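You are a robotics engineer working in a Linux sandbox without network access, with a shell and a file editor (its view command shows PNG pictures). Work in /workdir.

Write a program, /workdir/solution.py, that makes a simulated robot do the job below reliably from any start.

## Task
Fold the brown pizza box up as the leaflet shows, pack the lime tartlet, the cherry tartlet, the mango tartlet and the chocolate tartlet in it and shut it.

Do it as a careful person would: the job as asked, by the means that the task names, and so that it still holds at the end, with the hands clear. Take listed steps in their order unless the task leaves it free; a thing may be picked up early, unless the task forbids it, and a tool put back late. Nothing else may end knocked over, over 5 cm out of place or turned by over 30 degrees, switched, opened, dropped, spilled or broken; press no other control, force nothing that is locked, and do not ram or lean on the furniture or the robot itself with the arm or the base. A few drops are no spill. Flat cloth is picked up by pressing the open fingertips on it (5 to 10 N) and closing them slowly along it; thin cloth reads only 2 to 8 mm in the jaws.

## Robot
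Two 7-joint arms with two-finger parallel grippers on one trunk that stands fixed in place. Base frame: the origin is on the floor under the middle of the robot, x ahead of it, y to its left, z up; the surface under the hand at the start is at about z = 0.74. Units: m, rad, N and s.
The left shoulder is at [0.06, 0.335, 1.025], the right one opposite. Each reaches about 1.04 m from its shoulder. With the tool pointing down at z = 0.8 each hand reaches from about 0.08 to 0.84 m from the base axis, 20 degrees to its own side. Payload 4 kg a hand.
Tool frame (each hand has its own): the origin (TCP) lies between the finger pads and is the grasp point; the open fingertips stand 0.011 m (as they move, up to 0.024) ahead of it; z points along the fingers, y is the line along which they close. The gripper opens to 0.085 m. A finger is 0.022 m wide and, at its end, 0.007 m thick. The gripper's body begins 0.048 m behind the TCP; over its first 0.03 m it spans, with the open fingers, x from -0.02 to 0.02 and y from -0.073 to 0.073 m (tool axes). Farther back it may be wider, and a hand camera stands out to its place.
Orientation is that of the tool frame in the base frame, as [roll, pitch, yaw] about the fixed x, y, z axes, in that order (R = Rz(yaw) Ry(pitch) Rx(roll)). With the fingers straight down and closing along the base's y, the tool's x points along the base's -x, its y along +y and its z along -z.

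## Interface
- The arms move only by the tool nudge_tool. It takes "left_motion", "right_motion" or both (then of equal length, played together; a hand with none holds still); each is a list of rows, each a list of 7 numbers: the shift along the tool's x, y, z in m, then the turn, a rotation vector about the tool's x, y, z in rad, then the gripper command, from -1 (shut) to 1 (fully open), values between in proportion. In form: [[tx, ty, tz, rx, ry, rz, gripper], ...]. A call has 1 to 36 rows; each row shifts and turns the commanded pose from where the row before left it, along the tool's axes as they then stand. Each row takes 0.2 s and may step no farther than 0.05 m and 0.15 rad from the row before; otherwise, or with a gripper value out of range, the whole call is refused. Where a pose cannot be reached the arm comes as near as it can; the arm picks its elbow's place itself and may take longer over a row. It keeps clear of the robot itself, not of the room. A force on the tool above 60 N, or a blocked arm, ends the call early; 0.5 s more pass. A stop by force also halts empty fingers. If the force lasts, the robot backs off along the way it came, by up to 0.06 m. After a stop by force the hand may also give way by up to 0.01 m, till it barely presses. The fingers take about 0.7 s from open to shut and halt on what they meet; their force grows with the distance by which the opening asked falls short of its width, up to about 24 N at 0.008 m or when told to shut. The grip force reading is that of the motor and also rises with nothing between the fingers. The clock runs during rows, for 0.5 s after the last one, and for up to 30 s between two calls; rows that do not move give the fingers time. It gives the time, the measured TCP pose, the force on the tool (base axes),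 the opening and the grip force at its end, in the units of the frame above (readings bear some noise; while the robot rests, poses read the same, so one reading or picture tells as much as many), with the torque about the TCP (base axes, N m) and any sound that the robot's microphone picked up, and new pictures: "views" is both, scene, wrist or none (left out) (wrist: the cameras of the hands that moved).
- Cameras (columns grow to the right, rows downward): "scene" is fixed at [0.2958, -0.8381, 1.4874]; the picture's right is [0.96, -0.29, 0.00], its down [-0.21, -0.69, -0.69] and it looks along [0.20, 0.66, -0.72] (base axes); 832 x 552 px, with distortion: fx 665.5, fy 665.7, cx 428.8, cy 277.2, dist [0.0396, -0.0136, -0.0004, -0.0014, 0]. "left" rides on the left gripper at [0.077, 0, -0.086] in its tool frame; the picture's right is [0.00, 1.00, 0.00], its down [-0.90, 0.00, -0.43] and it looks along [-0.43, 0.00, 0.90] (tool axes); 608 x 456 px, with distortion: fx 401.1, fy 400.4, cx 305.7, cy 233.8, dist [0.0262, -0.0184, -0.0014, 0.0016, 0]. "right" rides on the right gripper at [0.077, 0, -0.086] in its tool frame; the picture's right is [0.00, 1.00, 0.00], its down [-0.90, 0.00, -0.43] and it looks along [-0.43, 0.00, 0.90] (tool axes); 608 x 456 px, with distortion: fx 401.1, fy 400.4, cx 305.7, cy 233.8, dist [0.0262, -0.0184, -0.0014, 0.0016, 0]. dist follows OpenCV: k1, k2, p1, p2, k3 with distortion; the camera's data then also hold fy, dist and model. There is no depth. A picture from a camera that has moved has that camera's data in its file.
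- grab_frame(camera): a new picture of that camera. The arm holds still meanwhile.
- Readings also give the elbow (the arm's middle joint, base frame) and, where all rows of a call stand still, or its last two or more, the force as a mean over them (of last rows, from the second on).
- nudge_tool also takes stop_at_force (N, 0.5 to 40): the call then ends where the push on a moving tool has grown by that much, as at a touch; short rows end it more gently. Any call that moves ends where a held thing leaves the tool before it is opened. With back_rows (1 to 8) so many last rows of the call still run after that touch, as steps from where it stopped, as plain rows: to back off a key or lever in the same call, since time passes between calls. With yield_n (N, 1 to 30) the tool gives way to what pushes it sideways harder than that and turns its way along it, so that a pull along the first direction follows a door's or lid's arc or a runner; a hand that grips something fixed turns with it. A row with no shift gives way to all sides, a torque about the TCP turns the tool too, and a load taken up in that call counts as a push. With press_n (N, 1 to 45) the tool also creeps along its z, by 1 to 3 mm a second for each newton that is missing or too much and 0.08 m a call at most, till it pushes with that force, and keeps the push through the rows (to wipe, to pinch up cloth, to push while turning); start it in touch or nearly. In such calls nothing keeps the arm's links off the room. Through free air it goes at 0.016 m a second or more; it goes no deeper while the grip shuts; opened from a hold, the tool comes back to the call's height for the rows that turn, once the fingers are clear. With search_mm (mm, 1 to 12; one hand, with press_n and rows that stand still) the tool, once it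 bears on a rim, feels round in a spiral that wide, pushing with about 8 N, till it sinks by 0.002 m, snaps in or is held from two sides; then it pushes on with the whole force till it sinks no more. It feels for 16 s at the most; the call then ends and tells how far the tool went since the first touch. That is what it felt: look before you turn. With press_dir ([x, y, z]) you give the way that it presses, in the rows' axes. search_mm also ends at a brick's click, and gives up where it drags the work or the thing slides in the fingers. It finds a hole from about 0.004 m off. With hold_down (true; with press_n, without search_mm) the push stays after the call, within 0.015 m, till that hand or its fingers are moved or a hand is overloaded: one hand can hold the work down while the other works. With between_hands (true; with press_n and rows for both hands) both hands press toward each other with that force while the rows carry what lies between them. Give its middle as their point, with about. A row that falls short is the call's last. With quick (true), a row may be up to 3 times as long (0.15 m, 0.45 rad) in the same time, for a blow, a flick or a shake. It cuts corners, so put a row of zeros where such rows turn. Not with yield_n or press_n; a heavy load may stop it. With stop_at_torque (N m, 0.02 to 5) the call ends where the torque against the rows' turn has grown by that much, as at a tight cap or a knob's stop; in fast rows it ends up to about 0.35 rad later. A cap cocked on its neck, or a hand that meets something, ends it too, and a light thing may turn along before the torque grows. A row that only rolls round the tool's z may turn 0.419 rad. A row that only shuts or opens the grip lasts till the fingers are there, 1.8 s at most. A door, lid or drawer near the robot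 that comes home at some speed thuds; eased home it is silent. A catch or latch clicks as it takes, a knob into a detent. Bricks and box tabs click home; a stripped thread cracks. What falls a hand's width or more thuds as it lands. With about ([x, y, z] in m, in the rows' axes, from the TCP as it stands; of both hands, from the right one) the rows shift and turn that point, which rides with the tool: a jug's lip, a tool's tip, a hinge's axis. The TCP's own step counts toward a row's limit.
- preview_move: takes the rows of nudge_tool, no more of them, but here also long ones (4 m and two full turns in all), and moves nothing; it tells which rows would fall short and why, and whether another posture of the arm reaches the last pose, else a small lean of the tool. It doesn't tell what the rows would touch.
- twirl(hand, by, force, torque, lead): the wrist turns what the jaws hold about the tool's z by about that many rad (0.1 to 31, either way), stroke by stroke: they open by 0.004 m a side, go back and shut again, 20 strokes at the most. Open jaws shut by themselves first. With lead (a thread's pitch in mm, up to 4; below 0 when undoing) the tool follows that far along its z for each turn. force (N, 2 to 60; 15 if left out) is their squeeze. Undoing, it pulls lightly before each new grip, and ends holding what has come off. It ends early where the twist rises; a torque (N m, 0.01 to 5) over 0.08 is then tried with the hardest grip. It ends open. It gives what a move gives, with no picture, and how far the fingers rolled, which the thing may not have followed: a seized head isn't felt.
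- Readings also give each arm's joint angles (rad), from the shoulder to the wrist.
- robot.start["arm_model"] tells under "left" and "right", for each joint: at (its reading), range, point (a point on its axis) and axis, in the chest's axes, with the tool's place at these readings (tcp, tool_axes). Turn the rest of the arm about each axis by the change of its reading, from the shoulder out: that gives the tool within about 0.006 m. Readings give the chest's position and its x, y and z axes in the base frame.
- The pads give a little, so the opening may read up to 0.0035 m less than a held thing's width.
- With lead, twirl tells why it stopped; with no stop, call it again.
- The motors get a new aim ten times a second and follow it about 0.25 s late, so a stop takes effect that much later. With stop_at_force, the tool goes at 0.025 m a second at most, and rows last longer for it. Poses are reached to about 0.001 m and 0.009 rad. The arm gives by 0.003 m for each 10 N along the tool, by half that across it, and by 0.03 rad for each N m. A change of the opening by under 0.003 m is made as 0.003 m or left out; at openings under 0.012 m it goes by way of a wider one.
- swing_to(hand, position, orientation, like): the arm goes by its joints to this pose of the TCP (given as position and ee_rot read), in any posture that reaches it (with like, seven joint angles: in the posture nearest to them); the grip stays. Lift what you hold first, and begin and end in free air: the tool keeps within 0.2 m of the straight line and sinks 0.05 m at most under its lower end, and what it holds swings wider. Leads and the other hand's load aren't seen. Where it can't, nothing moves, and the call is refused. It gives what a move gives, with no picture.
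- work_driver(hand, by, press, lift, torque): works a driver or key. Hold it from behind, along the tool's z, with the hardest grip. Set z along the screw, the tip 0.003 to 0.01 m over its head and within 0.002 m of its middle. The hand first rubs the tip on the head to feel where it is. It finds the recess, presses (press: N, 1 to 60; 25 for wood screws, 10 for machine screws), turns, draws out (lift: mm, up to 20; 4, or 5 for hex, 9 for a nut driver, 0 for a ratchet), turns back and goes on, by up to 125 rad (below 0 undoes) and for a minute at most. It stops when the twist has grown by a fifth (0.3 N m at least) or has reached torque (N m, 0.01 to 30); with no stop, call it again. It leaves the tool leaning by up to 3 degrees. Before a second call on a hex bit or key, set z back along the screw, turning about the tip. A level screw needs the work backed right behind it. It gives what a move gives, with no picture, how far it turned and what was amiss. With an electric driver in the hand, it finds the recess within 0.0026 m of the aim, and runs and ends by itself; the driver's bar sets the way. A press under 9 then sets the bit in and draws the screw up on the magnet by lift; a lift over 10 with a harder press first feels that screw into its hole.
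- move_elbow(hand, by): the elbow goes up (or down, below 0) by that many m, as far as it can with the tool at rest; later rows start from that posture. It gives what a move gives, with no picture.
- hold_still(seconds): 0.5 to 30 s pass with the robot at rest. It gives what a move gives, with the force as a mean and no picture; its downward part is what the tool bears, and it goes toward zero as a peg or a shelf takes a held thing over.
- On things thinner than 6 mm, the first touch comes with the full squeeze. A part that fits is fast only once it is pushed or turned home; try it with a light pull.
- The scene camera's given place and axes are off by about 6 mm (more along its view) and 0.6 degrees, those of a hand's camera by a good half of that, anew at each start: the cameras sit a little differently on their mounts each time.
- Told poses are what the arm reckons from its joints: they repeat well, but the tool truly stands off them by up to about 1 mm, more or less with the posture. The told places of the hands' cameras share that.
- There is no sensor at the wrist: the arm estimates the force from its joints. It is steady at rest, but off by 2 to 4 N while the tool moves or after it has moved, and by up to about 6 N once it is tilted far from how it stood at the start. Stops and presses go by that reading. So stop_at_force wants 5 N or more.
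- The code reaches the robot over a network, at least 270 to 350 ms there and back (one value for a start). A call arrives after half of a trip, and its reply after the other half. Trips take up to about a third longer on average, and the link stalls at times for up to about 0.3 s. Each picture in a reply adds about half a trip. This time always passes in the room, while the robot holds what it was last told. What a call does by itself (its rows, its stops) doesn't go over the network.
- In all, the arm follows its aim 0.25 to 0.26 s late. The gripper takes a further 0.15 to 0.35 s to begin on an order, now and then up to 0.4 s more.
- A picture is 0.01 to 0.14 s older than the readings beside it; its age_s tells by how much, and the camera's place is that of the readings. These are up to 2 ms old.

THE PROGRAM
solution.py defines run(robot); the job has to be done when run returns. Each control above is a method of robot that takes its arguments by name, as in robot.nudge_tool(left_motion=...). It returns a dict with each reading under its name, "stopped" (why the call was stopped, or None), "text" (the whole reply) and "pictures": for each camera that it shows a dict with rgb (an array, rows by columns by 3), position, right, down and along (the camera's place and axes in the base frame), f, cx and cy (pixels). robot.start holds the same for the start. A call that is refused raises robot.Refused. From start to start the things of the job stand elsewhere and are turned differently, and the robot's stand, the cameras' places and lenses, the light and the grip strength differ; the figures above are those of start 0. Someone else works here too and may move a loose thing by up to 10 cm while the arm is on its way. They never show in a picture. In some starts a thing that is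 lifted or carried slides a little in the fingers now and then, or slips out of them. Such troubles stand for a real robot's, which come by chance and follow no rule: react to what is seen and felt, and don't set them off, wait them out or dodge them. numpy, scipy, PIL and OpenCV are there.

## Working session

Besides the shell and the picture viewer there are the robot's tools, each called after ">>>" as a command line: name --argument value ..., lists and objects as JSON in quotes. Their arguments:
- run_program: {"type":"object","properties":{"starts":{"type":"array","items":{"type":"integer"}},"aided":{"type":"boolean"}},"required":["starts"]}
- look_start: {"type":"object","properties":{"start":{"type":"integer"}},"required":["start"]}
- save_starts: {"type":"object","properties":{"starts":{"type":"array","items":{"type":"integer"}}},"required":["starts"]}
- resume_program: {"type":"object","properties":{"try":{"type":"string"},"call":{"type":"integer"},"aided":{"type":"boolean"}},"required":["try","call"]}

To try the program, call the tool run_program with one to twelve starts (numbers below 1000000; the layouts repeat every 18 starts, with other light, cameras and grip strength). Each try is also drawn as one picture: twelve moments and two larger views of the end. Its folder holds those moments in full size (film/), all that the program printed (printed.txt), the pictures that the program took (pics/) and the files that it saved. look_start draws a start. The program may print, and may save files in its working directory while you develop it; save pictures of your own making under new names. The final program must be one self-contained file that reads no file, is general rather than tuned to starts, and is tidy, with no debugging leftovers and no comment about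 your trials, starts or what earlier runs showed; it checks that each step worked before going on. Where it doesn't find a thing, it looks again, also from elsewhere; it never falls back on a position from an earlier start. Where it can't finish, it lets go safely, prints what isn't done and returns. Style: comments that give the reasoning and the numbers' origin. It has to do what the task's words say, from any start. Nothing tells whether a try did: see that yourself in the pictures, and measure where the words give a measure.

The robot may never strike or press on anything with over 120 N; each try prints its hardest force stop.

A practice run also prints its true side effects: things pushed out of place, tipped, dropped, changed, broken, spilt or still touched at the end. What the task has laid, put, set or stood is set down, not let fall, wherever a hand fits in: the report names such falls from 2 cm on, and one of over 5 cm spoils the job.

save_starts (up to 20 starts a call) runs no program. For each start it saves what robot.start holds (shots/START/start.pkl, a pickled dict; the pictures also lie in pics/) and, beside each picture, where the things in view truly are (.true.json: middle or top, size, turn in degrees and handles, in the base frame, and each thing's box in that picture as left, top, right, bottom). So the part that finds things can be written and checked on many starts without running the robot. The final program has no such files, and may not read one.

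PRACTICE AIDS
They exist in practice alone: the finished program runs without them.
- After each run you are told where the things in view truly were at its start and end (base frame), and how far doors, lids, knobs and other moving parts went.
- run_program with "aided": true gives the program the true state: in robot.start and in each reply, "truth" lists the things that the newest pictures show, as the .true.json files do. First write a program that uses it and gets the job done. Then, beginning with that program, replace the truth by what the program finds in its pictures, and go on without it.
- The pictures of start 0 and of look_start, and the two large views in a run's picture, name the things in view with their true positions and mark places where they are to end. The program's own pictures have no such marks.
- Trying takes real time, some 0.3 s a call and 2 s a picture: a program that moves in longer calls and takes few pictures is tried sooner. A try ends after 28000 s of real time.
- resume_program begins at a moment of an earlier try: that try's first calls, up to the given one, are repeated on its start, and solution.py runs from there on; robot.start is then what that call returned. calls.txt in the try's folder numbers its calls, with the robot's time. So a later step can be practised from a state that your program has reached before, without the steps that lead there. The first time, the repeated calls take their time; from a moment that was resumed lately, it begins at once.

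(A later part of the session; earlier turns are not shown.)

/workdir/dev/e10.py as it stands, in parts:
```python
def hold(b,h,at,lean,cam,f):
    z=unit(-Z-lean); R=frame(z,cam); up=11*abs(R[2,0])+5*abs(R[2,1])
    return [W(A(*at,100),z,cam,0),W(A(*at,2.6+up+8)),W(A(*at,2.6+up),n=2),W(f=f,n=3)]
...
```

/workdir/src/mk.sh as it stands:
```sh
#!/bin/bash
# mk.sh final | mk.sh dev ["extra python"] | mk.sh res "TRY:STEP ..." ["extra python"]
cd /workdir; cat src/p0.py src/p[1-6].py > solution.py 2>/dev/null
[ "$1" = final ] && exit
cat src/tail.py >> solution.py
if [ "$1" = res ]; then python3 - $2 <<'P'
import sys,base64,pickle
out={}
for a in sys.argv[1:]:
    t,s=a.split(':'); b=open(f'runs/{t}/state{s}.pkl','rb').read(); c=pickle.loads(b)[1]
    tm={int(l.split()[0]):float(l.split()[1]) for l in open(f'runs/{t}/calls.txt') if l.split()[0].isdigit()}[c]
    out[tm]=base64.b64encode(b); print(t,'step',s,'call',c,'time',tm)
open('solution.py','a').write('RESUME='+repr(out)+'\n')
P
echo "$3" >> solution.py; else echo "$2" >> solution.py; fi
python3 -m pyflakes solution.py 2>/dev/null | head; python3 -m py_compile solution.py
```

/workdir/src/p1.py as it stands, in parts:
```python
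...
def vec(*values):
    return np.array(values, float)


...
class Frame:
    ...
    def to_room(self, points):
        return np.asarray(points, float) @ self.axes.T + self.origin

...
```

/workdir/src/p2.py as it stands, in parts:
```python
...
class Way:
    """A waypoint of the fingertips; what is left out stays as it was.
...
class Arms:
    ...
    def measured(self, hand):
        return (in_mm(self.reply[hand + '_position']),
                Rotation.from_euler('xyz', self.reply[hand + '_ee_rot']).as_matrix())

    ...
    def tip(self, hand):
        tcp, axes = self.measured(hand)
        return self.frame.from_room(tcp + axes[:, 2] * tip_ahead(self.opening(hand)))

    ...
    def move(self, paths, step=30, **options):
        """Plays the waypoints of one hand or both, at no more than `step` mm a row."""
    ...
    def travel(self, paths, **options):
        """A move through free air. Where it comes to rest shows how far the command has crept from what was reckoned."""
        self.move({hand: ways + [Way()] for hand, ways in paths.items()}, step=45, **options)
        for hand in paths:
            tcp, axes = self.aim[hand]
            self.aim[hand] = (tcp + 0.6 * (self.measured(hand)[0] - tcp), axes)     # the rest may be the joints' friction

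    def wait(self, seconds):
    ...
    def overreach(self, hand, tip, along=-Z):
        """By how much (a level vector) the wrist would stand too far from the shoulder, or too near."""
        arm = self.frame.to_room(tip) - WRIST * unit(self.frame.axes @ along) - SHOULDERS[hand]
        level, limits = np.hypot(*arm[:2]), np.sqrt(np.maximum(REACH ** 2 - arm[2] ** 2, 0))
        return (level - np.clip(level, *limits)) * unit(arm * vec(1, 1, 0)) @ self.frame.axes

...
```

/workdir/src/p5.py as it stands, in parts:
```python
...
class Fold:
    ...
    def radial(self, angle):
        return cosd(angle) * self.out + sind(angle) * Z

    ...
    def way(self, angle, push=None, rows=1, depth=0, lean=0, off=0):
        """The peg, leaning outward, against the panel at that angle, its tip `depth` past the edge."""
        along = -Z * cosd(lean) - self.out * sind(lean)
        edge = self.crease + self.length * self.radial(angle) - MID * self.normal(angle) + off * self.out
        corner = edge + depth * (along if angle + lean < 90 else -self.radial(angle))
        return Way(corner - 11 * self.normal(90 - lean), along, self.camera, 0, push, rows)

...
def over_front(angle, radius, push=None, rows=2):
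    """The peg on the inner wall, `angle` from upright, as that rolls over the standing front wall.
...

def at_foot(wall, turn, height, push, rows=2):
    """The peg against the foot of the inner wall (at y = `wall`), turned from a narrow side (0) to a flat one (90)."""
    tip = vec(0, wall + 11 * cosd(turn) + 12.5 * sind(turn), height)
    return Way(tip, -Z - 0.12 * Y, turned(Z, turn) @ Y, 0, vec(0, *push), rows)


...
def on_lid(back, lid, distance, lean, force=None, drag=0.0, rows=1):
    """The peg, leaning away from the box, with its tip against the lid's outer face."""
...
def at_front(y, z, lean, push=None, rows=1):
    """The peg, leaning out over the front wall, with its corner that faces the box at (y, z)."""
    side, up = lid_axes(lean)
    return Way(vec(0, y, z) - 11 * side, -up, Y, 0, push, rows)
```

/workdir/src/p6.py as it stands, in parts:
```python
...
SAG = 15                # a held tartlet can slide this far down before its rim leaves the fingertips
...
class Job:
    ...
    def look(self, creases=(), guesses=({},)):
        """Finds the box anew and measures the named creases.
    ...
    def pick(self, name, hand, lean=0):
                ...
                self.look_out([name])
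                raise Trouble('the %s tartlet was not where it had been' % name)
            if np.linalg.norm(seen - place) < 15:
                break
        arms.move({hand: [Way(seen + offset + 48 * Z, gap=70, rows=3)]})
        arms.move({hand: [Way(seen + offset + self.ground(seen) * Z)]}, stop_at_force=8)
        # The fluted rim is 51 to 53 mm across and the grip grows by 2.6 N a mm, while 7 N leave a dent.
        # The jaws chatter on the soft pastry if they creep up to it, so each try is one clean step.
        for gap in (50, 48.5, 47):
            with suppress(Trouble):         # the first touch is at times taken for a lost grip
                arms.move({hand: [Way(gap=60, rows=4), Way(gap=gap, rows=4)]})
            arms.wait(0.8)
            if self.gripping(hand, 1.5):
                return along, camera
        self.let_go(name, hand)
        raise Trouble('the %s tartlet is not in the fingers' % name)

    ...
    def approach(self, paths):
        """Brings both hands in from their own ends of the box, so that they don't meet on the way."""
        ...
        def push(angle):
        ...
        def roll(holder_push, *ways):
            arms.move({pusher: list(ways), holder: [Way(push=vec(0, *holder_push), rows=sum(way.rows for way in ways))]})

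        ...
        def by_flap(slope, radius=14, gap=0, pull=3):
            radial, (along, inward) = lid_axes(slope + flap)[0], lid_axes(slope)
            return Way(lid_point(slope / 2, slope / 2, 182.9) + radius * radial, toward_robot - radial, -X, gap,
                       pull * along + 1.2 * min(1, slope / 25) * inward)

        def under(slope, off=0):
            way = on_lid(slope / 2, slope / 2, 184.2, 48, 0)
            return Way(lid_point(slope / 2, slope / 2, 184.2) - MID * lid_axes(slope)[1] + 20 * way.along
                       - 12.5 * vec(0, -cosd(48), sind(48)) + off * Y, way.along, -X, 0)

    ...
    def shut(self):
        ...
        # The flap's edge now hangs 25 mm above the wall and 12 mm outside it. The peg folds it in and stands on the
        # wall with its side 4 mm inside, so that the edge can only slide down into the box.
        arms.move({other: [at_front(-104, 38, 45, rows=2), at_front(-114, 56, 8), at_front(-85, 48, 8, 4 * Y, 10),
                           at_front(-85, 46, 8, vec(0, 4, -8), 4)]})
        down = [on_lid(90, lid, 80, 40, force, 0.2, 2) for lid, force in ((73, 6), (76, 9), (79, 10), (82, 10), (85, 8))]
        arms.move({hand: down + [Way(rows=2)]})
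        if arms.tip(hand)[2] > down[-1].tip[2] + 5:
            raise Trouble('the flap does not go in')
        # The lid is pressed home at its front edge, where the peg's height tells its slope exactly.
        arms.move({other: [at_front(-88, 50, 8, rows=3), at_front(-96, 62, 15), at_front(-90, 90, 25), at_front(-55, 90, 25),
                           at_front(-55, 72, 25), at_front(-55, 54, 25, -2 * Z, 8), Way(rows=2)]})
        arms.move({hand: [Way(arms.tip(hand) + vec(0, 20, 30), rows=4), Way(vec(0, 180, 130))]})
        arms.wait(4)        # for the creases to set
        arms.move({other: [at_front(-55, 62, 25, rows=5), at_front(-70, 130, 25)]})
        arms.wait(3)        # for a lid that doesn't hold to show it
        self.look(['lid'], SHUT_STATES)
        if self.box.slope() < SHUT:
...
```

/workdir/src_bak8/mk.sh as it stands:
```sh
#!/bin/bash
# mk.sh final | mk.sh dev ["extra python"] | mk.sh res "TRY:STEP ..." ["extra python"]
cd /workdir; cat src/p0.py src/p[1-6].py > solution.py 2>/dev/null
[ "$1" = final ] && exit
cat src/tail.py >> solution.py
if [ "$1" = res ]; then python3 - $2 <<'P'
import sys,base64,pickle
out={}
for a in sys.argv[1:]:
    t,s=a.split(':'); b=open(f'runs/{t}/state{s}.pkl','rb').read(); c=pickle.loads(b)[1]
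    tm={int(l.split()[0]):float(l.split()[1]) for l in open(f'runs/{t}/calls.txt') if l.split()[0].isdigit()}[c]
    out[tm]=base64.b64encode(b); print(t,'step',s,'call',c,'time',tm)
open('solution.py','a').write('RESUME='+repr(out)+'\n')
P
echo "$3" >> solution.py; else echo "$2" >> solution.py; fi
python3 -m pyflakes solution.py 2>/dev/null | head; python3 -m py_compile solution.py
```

```bash
cd /workdir; sed -i 's/for gap in (50, 48.5, 47):/for gap in (51, 50, 49, 48, 47):/' src/p6.py; for f in src/p[0-6].py; do awk -v f=$f 'length>120{print f":"NR":"$0}' $f; done
```

```text
src/p2.py:129:        """A move through free air. Where it comes to rest shows how far the command has crept from what was reckoned."""
src/p2.py:133:            self.aim[hand] = (tcp + 0.6 * (self.measured(hand)[0] - tcp), axes)     # the rest may be the joints' friction
src/p6.py:253:            return np.minimum(KDTree(outline).query(places[..., :2])[0] - 32, KDTree(spots).query(places[..., :2])[0] - 48)
src/p6.py:292:            return min(min(tip[0] - self.table.edge, np.linalg.norm(self.table.leaflet - tip, axis=1).min(initial=99) - 20,
src/p6.py:317:            rows = 1 + int(max(np.linalg.norm(frames[1].to_room(peg[0]) - frames[0].to_room(peg[0])) for peg in pegs) / 8)
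src/p6.py:390:            arms.move({hand: [fold.way(a, -0.7 * squeeze * fold.radial(a)) for a in back] + [fold.way(back[-1], None, 3, off=4)]})
src/p6.py:407:        self.arms.move({hand: [fold.way(start, -3 * Z, 2, depth, off=4), Way(rows=2), fold.way(start, push(start) - 3 * Z, 3, depth)]
src/p6.py:408:                        + [fold.way(a, push(a), 1, np.interp(a, [12, 50, 70], [depth, 12, 9]), np.interp(a, [50, top], [0, lean]))
src/p6.py:417:        self.approach({holder: hold[0], pusher: [Way(vec(*outside.tip[:2], 100), -Z, fold.camera, 0), Way(outside.tip + 8 * Z)]})
src/p6.py:498:            arms.move({pusher: list(ways), holder: [Way(push=vec(0, *holder_push), rows=sum(way.rows for way in ways))]})
src/p6.py:509:            self.approach({holder: hold[0] + hold[1], pusher: [Way(vec(0, -165, 100), -Z, Y, 0), Way(vec(0, -165, 32))]})
src/p6.py:510:            roll((-3, -38), Way(vec(0, -109, 36), push=4 * Y, rows=8), Way(vec(0, -107, 47), push=vec(0, 5, -2), rows=4),
src/p6.py:516:        roll((18, -50), over_front(170, 38, (-27, 1), 3), over_front(175, 38, (-30, 2), 3), over_front(180, 38, (-30, 0), 4))
src/p6.py:523:        roll((7, -40), at_foot(wall, 0, 12, (-14, 2), 4), *[at_foot(wall, turn, 12, (-14, 0)) for turn in range(15, 91, 15)])
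src/p6.py:525:        roll((0, -30), at_foot(wall + 1, 90, 8, (0, 0), 5), at_foot(wall + 15, 90, 12, (0, 0)), at_foot(wall + 25, 90, 70, (0, 0)))
src/p6.py:558:            arms.move({hand: [by_flap(slope, pull=0) for slope in range(60, 23, -4)] + [Way(gap=26, rows=5), by_flap(24, 55, 26, 0)]})
src/p6.py:563:        arms.move({hand: [Way(start.tip + 70 * Z, start.along, -X, 0), start] + [under(slope) for slope in range(16, 41, 6)]
src/p6.py:586:                       hand: [Way(vec(0, 360, 260), -Z - 0.5 * Y, -X, 0), Way(start.tip + vec(0, 170, 90), start.along)]})
src/p6.py:591:        arms.move({hand: [on_lid(90, lid, np.interp(lid, [39, 69], [45, 80]), np.interp(lid, [39, 69], [20, 40]), None, 0.3)
src/p6.py:597:        down = [on_lid(90, lid, 80, 40, force, 0.2, 2) for lid, force in ((73, 6), (76, 9), (79, 10), (82, 10), (85, 8))]
src/p6.py:602:        arms.move({other: [at_front(-88, 50, 8, rows=3), at_front(-96, 62, 15), at_front(-90, 90, 25), at_front(-55, 90, 25),
```

```bash
cd /workdir; python3 - <<'E'
def rep(a,b):
    global s
    assert s.count(a)==1,(s.count(a),a); s=s.replace(a,b)
s=open('src/p2.py').read()
rep('''        """A move through free air. Where it comes to rest shows how far the command has crept from what was reckoned."""''',
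'''        """A move through free air. Its end shows how far the command has crept from what was reckoned."""''')
rep('''            tcp, axes = self.aim[hand]
            self.aim[hand] = (tcp + 0.6 * (self.measured(hand)[0] - tcp), axes)     # the rest may be the joints' friction
''','''            # Only part of the miss is taken over, as the rest may be the joints' friction.
            tcp, axes = self.aim[hand]
            self.aim[hand] = (tcp + 0.6 * (self.measured(hand)[0] - tcp), axes)
''')
open('src/p2.py','w').write(s)
s=open('src/p6.py').read()
rep('''            return np.minimum(KDTree(outline).query(places[..., :2])[0] - 32, KDTree(spots).query(places[..., :2])[0] - 48)
''','''            """Beyond the tartlet's radius of 27 mm, the card gets 5 mm and a finger 21."""
            places = places[..., :2]
            return np.minimum(KDTree(outline).query(places)[0] - 32, KDTree(spots).query(places)[0] - 48)
''')
rep('''            return min(min(tip[0] - self.table.edge, np.linalg.norm(self.table.leaflet - tip, axis=1).min(initial=99) - 20,
                           30 - np.linalg.norm(arms.overreach(hand, tip)) / 4) for hand, tip in tips)
''','''            return min(min(tip[0] - self.table.edge,
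                           np.linalg.norm(self.table.leaflet - tip, axis=1).min(initial=99) - 20,
                           30 - np.linalg.norm(arms.overreach(hand, tip)) / 4) for hand, tip in tips)
''')
rep('''            rows = 1 + int(max(np.linalg.norm(frames[1].to_room(peg[0]) - frames[0].to_room(peg[0])) for peg in pegs) / 8)
''','''            stride = max(np.linalg.norm(frames[1].to_room(peg[0]) - frames[0].to_room(peg[0])) for peg in pegs)
            rows = 1 + int(stride / 8)
''')
rep('''            arms.move({hand: [fold.way(a, -0.7 * squeeze * fold.radial(a)) for a in back] + [fold.way(back[-1], None, 3, off=4)]})
''','''            arms.move({hand: [fold.way(a, -0.7 * squeeze * fold.radial(a)) for a in back]
                       + [fold.way(back[-1], rows=3, off=4)]})
''')
rep('''        self.arms.move({hand: [fold.way(start, -3 * Z, 2, depth, off=4), Way(rows=2), fold.way(start, push(start) - 3 * Z, 3, depth)]
                        + [fold.way(a, push(a), 1, np.interp(a, [12, 50, 70], [depth, 12, 9]), np.interp(a, [50, top], [0, lean]))
                           for a in angles]})
''','''        self.arms.move({hand: [fold.way(start, -3 * Z, 2, depth, off=4), Way(rows=2),
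                               fold.way(start, push(start) - 3 * Z, 3, depth)]
                        + [fold.way(a, push(a), depth=np.interp(a, [12, 50, 70], [depth, 12, 9]),
                                    lean=np.interp(a, [50, top], [0, lean])) for a in angles]})
''')
rep('''        self.approach({holder: hold[0], pusher: [Way(vec(*outside.tip[:2], 100), -Z, fold.camera, 0), Way(outside.tip + 8 * Z)]})
''','''        self.approach({holder: hold[0],
                       pusher: [Way(vec(*outside.tip[:2], 100), -Z, fold.camera, 0), Way(outside.tip + 8 * Z)]})
''')
rep('''            arms.move({pusher: list(ways), holder: [Way(push=vec(0, *holder_push), rows=sum(way.rows for way in ways))]})
''','''            """Moves the pusher while the holder goes over to a new force (along y and z) that answers its push."""
            rows = sum(way.rows for way in ways)
            arms.move({pusher: list(ways), holder: [Way(push=vec(0, *holder_push), rows=rows)]})
''')
rep('''            self.approach({holder: hold[0] + hold[1], pusher: [Way(vec(0, -165, 100), -Z, Y, 0), Way(vec(0, -165, 32))]})
            roll((-3, -38), Way(vec(0, -109, 36), push=4 * Y, rows=8), Way(vec(0, -107, 47), push=vec(0, 5, -2), rows=4),
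                 Way(vec(0, -98, 49), push=vec(0, 5, -9), rows=4), Way(vec(0, -70, 45), push=vec(0, 3, -8), rows=5))
''','''            self.approach({holder: hold[0] + hold[1],
                           pusher: [Way(vec(0, -165, 100), -Z, Y, 0), Way(vec(0, -165, 32))]})
            roll((-3, -38), Way(vec(0, -109, 36), push=4 * Y, rows=8),
                 Way(vec(0, -107, 47), push=vec(0, 5, -2), rows=4), Way(vec(0, -98, 49), push=vec(0, 5, -9), rows=4),
                 Way(vec(0, -70, 45), push=vec(0, 3, -8), rows=5))
''')
rep('''        roll((18, -50), over_front(170, 38, (-27, 1), 3), over_front(175, 38, (-30, 2), 3), over_front(180, 38, (-30, 0), 4))
''','''        roll((18, -50), over_front(170, 38, (-27, 1), 3), over_front(175, 38, (-30, 2), 3),
             over_front(180, 38, (-30, 0), 4))
''')
rep('''        roll((7, -40), at_foot(wall, 0, 12, (-14, 2), 4), *[at_foot(wall, turn, 12, (-14, 0)) for turn in range(15, 91, 15)])
''','''        roll((7, -40), at_foot(wall, 0, 12, (-14, 2), 4),
             *[at_foot(wall, turn, 12, (-14, 0)) for turn in range(15, 91, 15)])
''')
rep('''        roll((0, -30), at_foot(wall + 1, 90, 8, (0, 0), 5), at_foot(wall + 15, 90, 12, (0, 0)), at_foot(wall + 25, 90, 70, (0, 0)))
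''','''        roll((0, -30), at_foot(wall + 1, 90, 8, rows=5), at_foot(wall + 15, 90, 12), at_foot(wall + 25, 90, 70))
''')
rep('''            arms.move({hand: [by_flap(slope, pull=0) for slope in range(60, 23, -4)] + [Way(gap=26, rows=5), by_flap(24, 55, 26, 0)]})
''','''            arms.move({hand: [by_flap(slope, pull=0) for slope in range(60, 23, -4)]
                       + [Way(gap=26, rows=5), by_flap(24, 55, 26, 0)]})
''')
rep('''        arms.move({hand: [Way(start.tip + 70 * Z, start.along, -X, 0), start] + [under(slope) for slope in range(16, 41, 6)]
                   + [on_lid(''','''        arms.move({hand: [Way(start.tip + 70 * Z, start.along, -X, 0), start]
                   + [under(slope) for slope in range(16, 41, 6)]
                   + [on_lid(''')
rep('''                       hand: [Way(vec(0, 360, 260), -Z - 0.5 * Y, -X, 0), Way(start.tip + vec(0, 170, 90), start.along)]})
''','''                       hand: [Way(vec(0, 360, 260), -Z - 0.5 * Y, -X, 0),
                              Way(start.tip + vec(0, 170, 90), start.along)]})
''')
rep('''        arms.move({hand: [on_lid(90, lid, np.interp(lid, [39, 69], [45, 80]), np.interp(lid, [39, 69], [20, 40]), None, 0.3)
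                          for lid in (*range(33, 70, 3), 71)]})
''','''        arms.move({hand: [on_lid(90, lid, np.interp(lid, [39, 69], [45, 80]), np.interp(lid, [39, 69], [20, 40]),
                                 drag=0.3) for lid in (*range(33, 70, 3), 71)]})
''')
rep('''        down = [on_lid(90, lid, 80, 40, force, 0.2, 2) for lid, force in ((73, 6), (76, 9), (79, 10), (82, 10), (85, 8))]
''','''        down = [on_lid(90, lid, 80, 40, force, 0.2, 2) for lid, force in zip(range(73, 86, 3), (6, 9, 10, 10, 8))]
''')
rep('''        arms.move({other: [at_front(-88, 50, 8, rows=3), at_front(-96, 62, 15), at_front(-90, 90, 25), at_front(-55, 90, 25),
                           at_front(-55, 72, 25), at_front(-55, 54, 25, -2 * Z, 8), Way(rows=2)]})
''','''        arms.move({other: [at_front(-88, 50, 8, rows=3), at_front(-96, 62, 15), at_front(-90, 90, 25),
                           at_front(-55, 90, 25), at_front(-55, 72, 25), at_front(-55, 54, 25, -2 * Z, 8),
                           Way(rows=2)]})
''')
rep("# The lid is pressed home at its front edge, where the peg's height tells its slope exactly.","# The shoehorn draws out, and presses the lid home near its front edge.")
open('src/p6.py','w').write(s)
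s=open('src/p5.py').read()
rep("def at_foot(wall, turn, height, push, rows=2):","def at_foot(wall, turn, height, push=(0, 0), rows=2):")
open('src/p5.py','w').write(s)
E
for f in src/p[0-6].py; do awk -v f=$f 'length>120{print f":"NR":"$0}' $f; done; src/mk.sh dev ""
```

```text
(no output)
```

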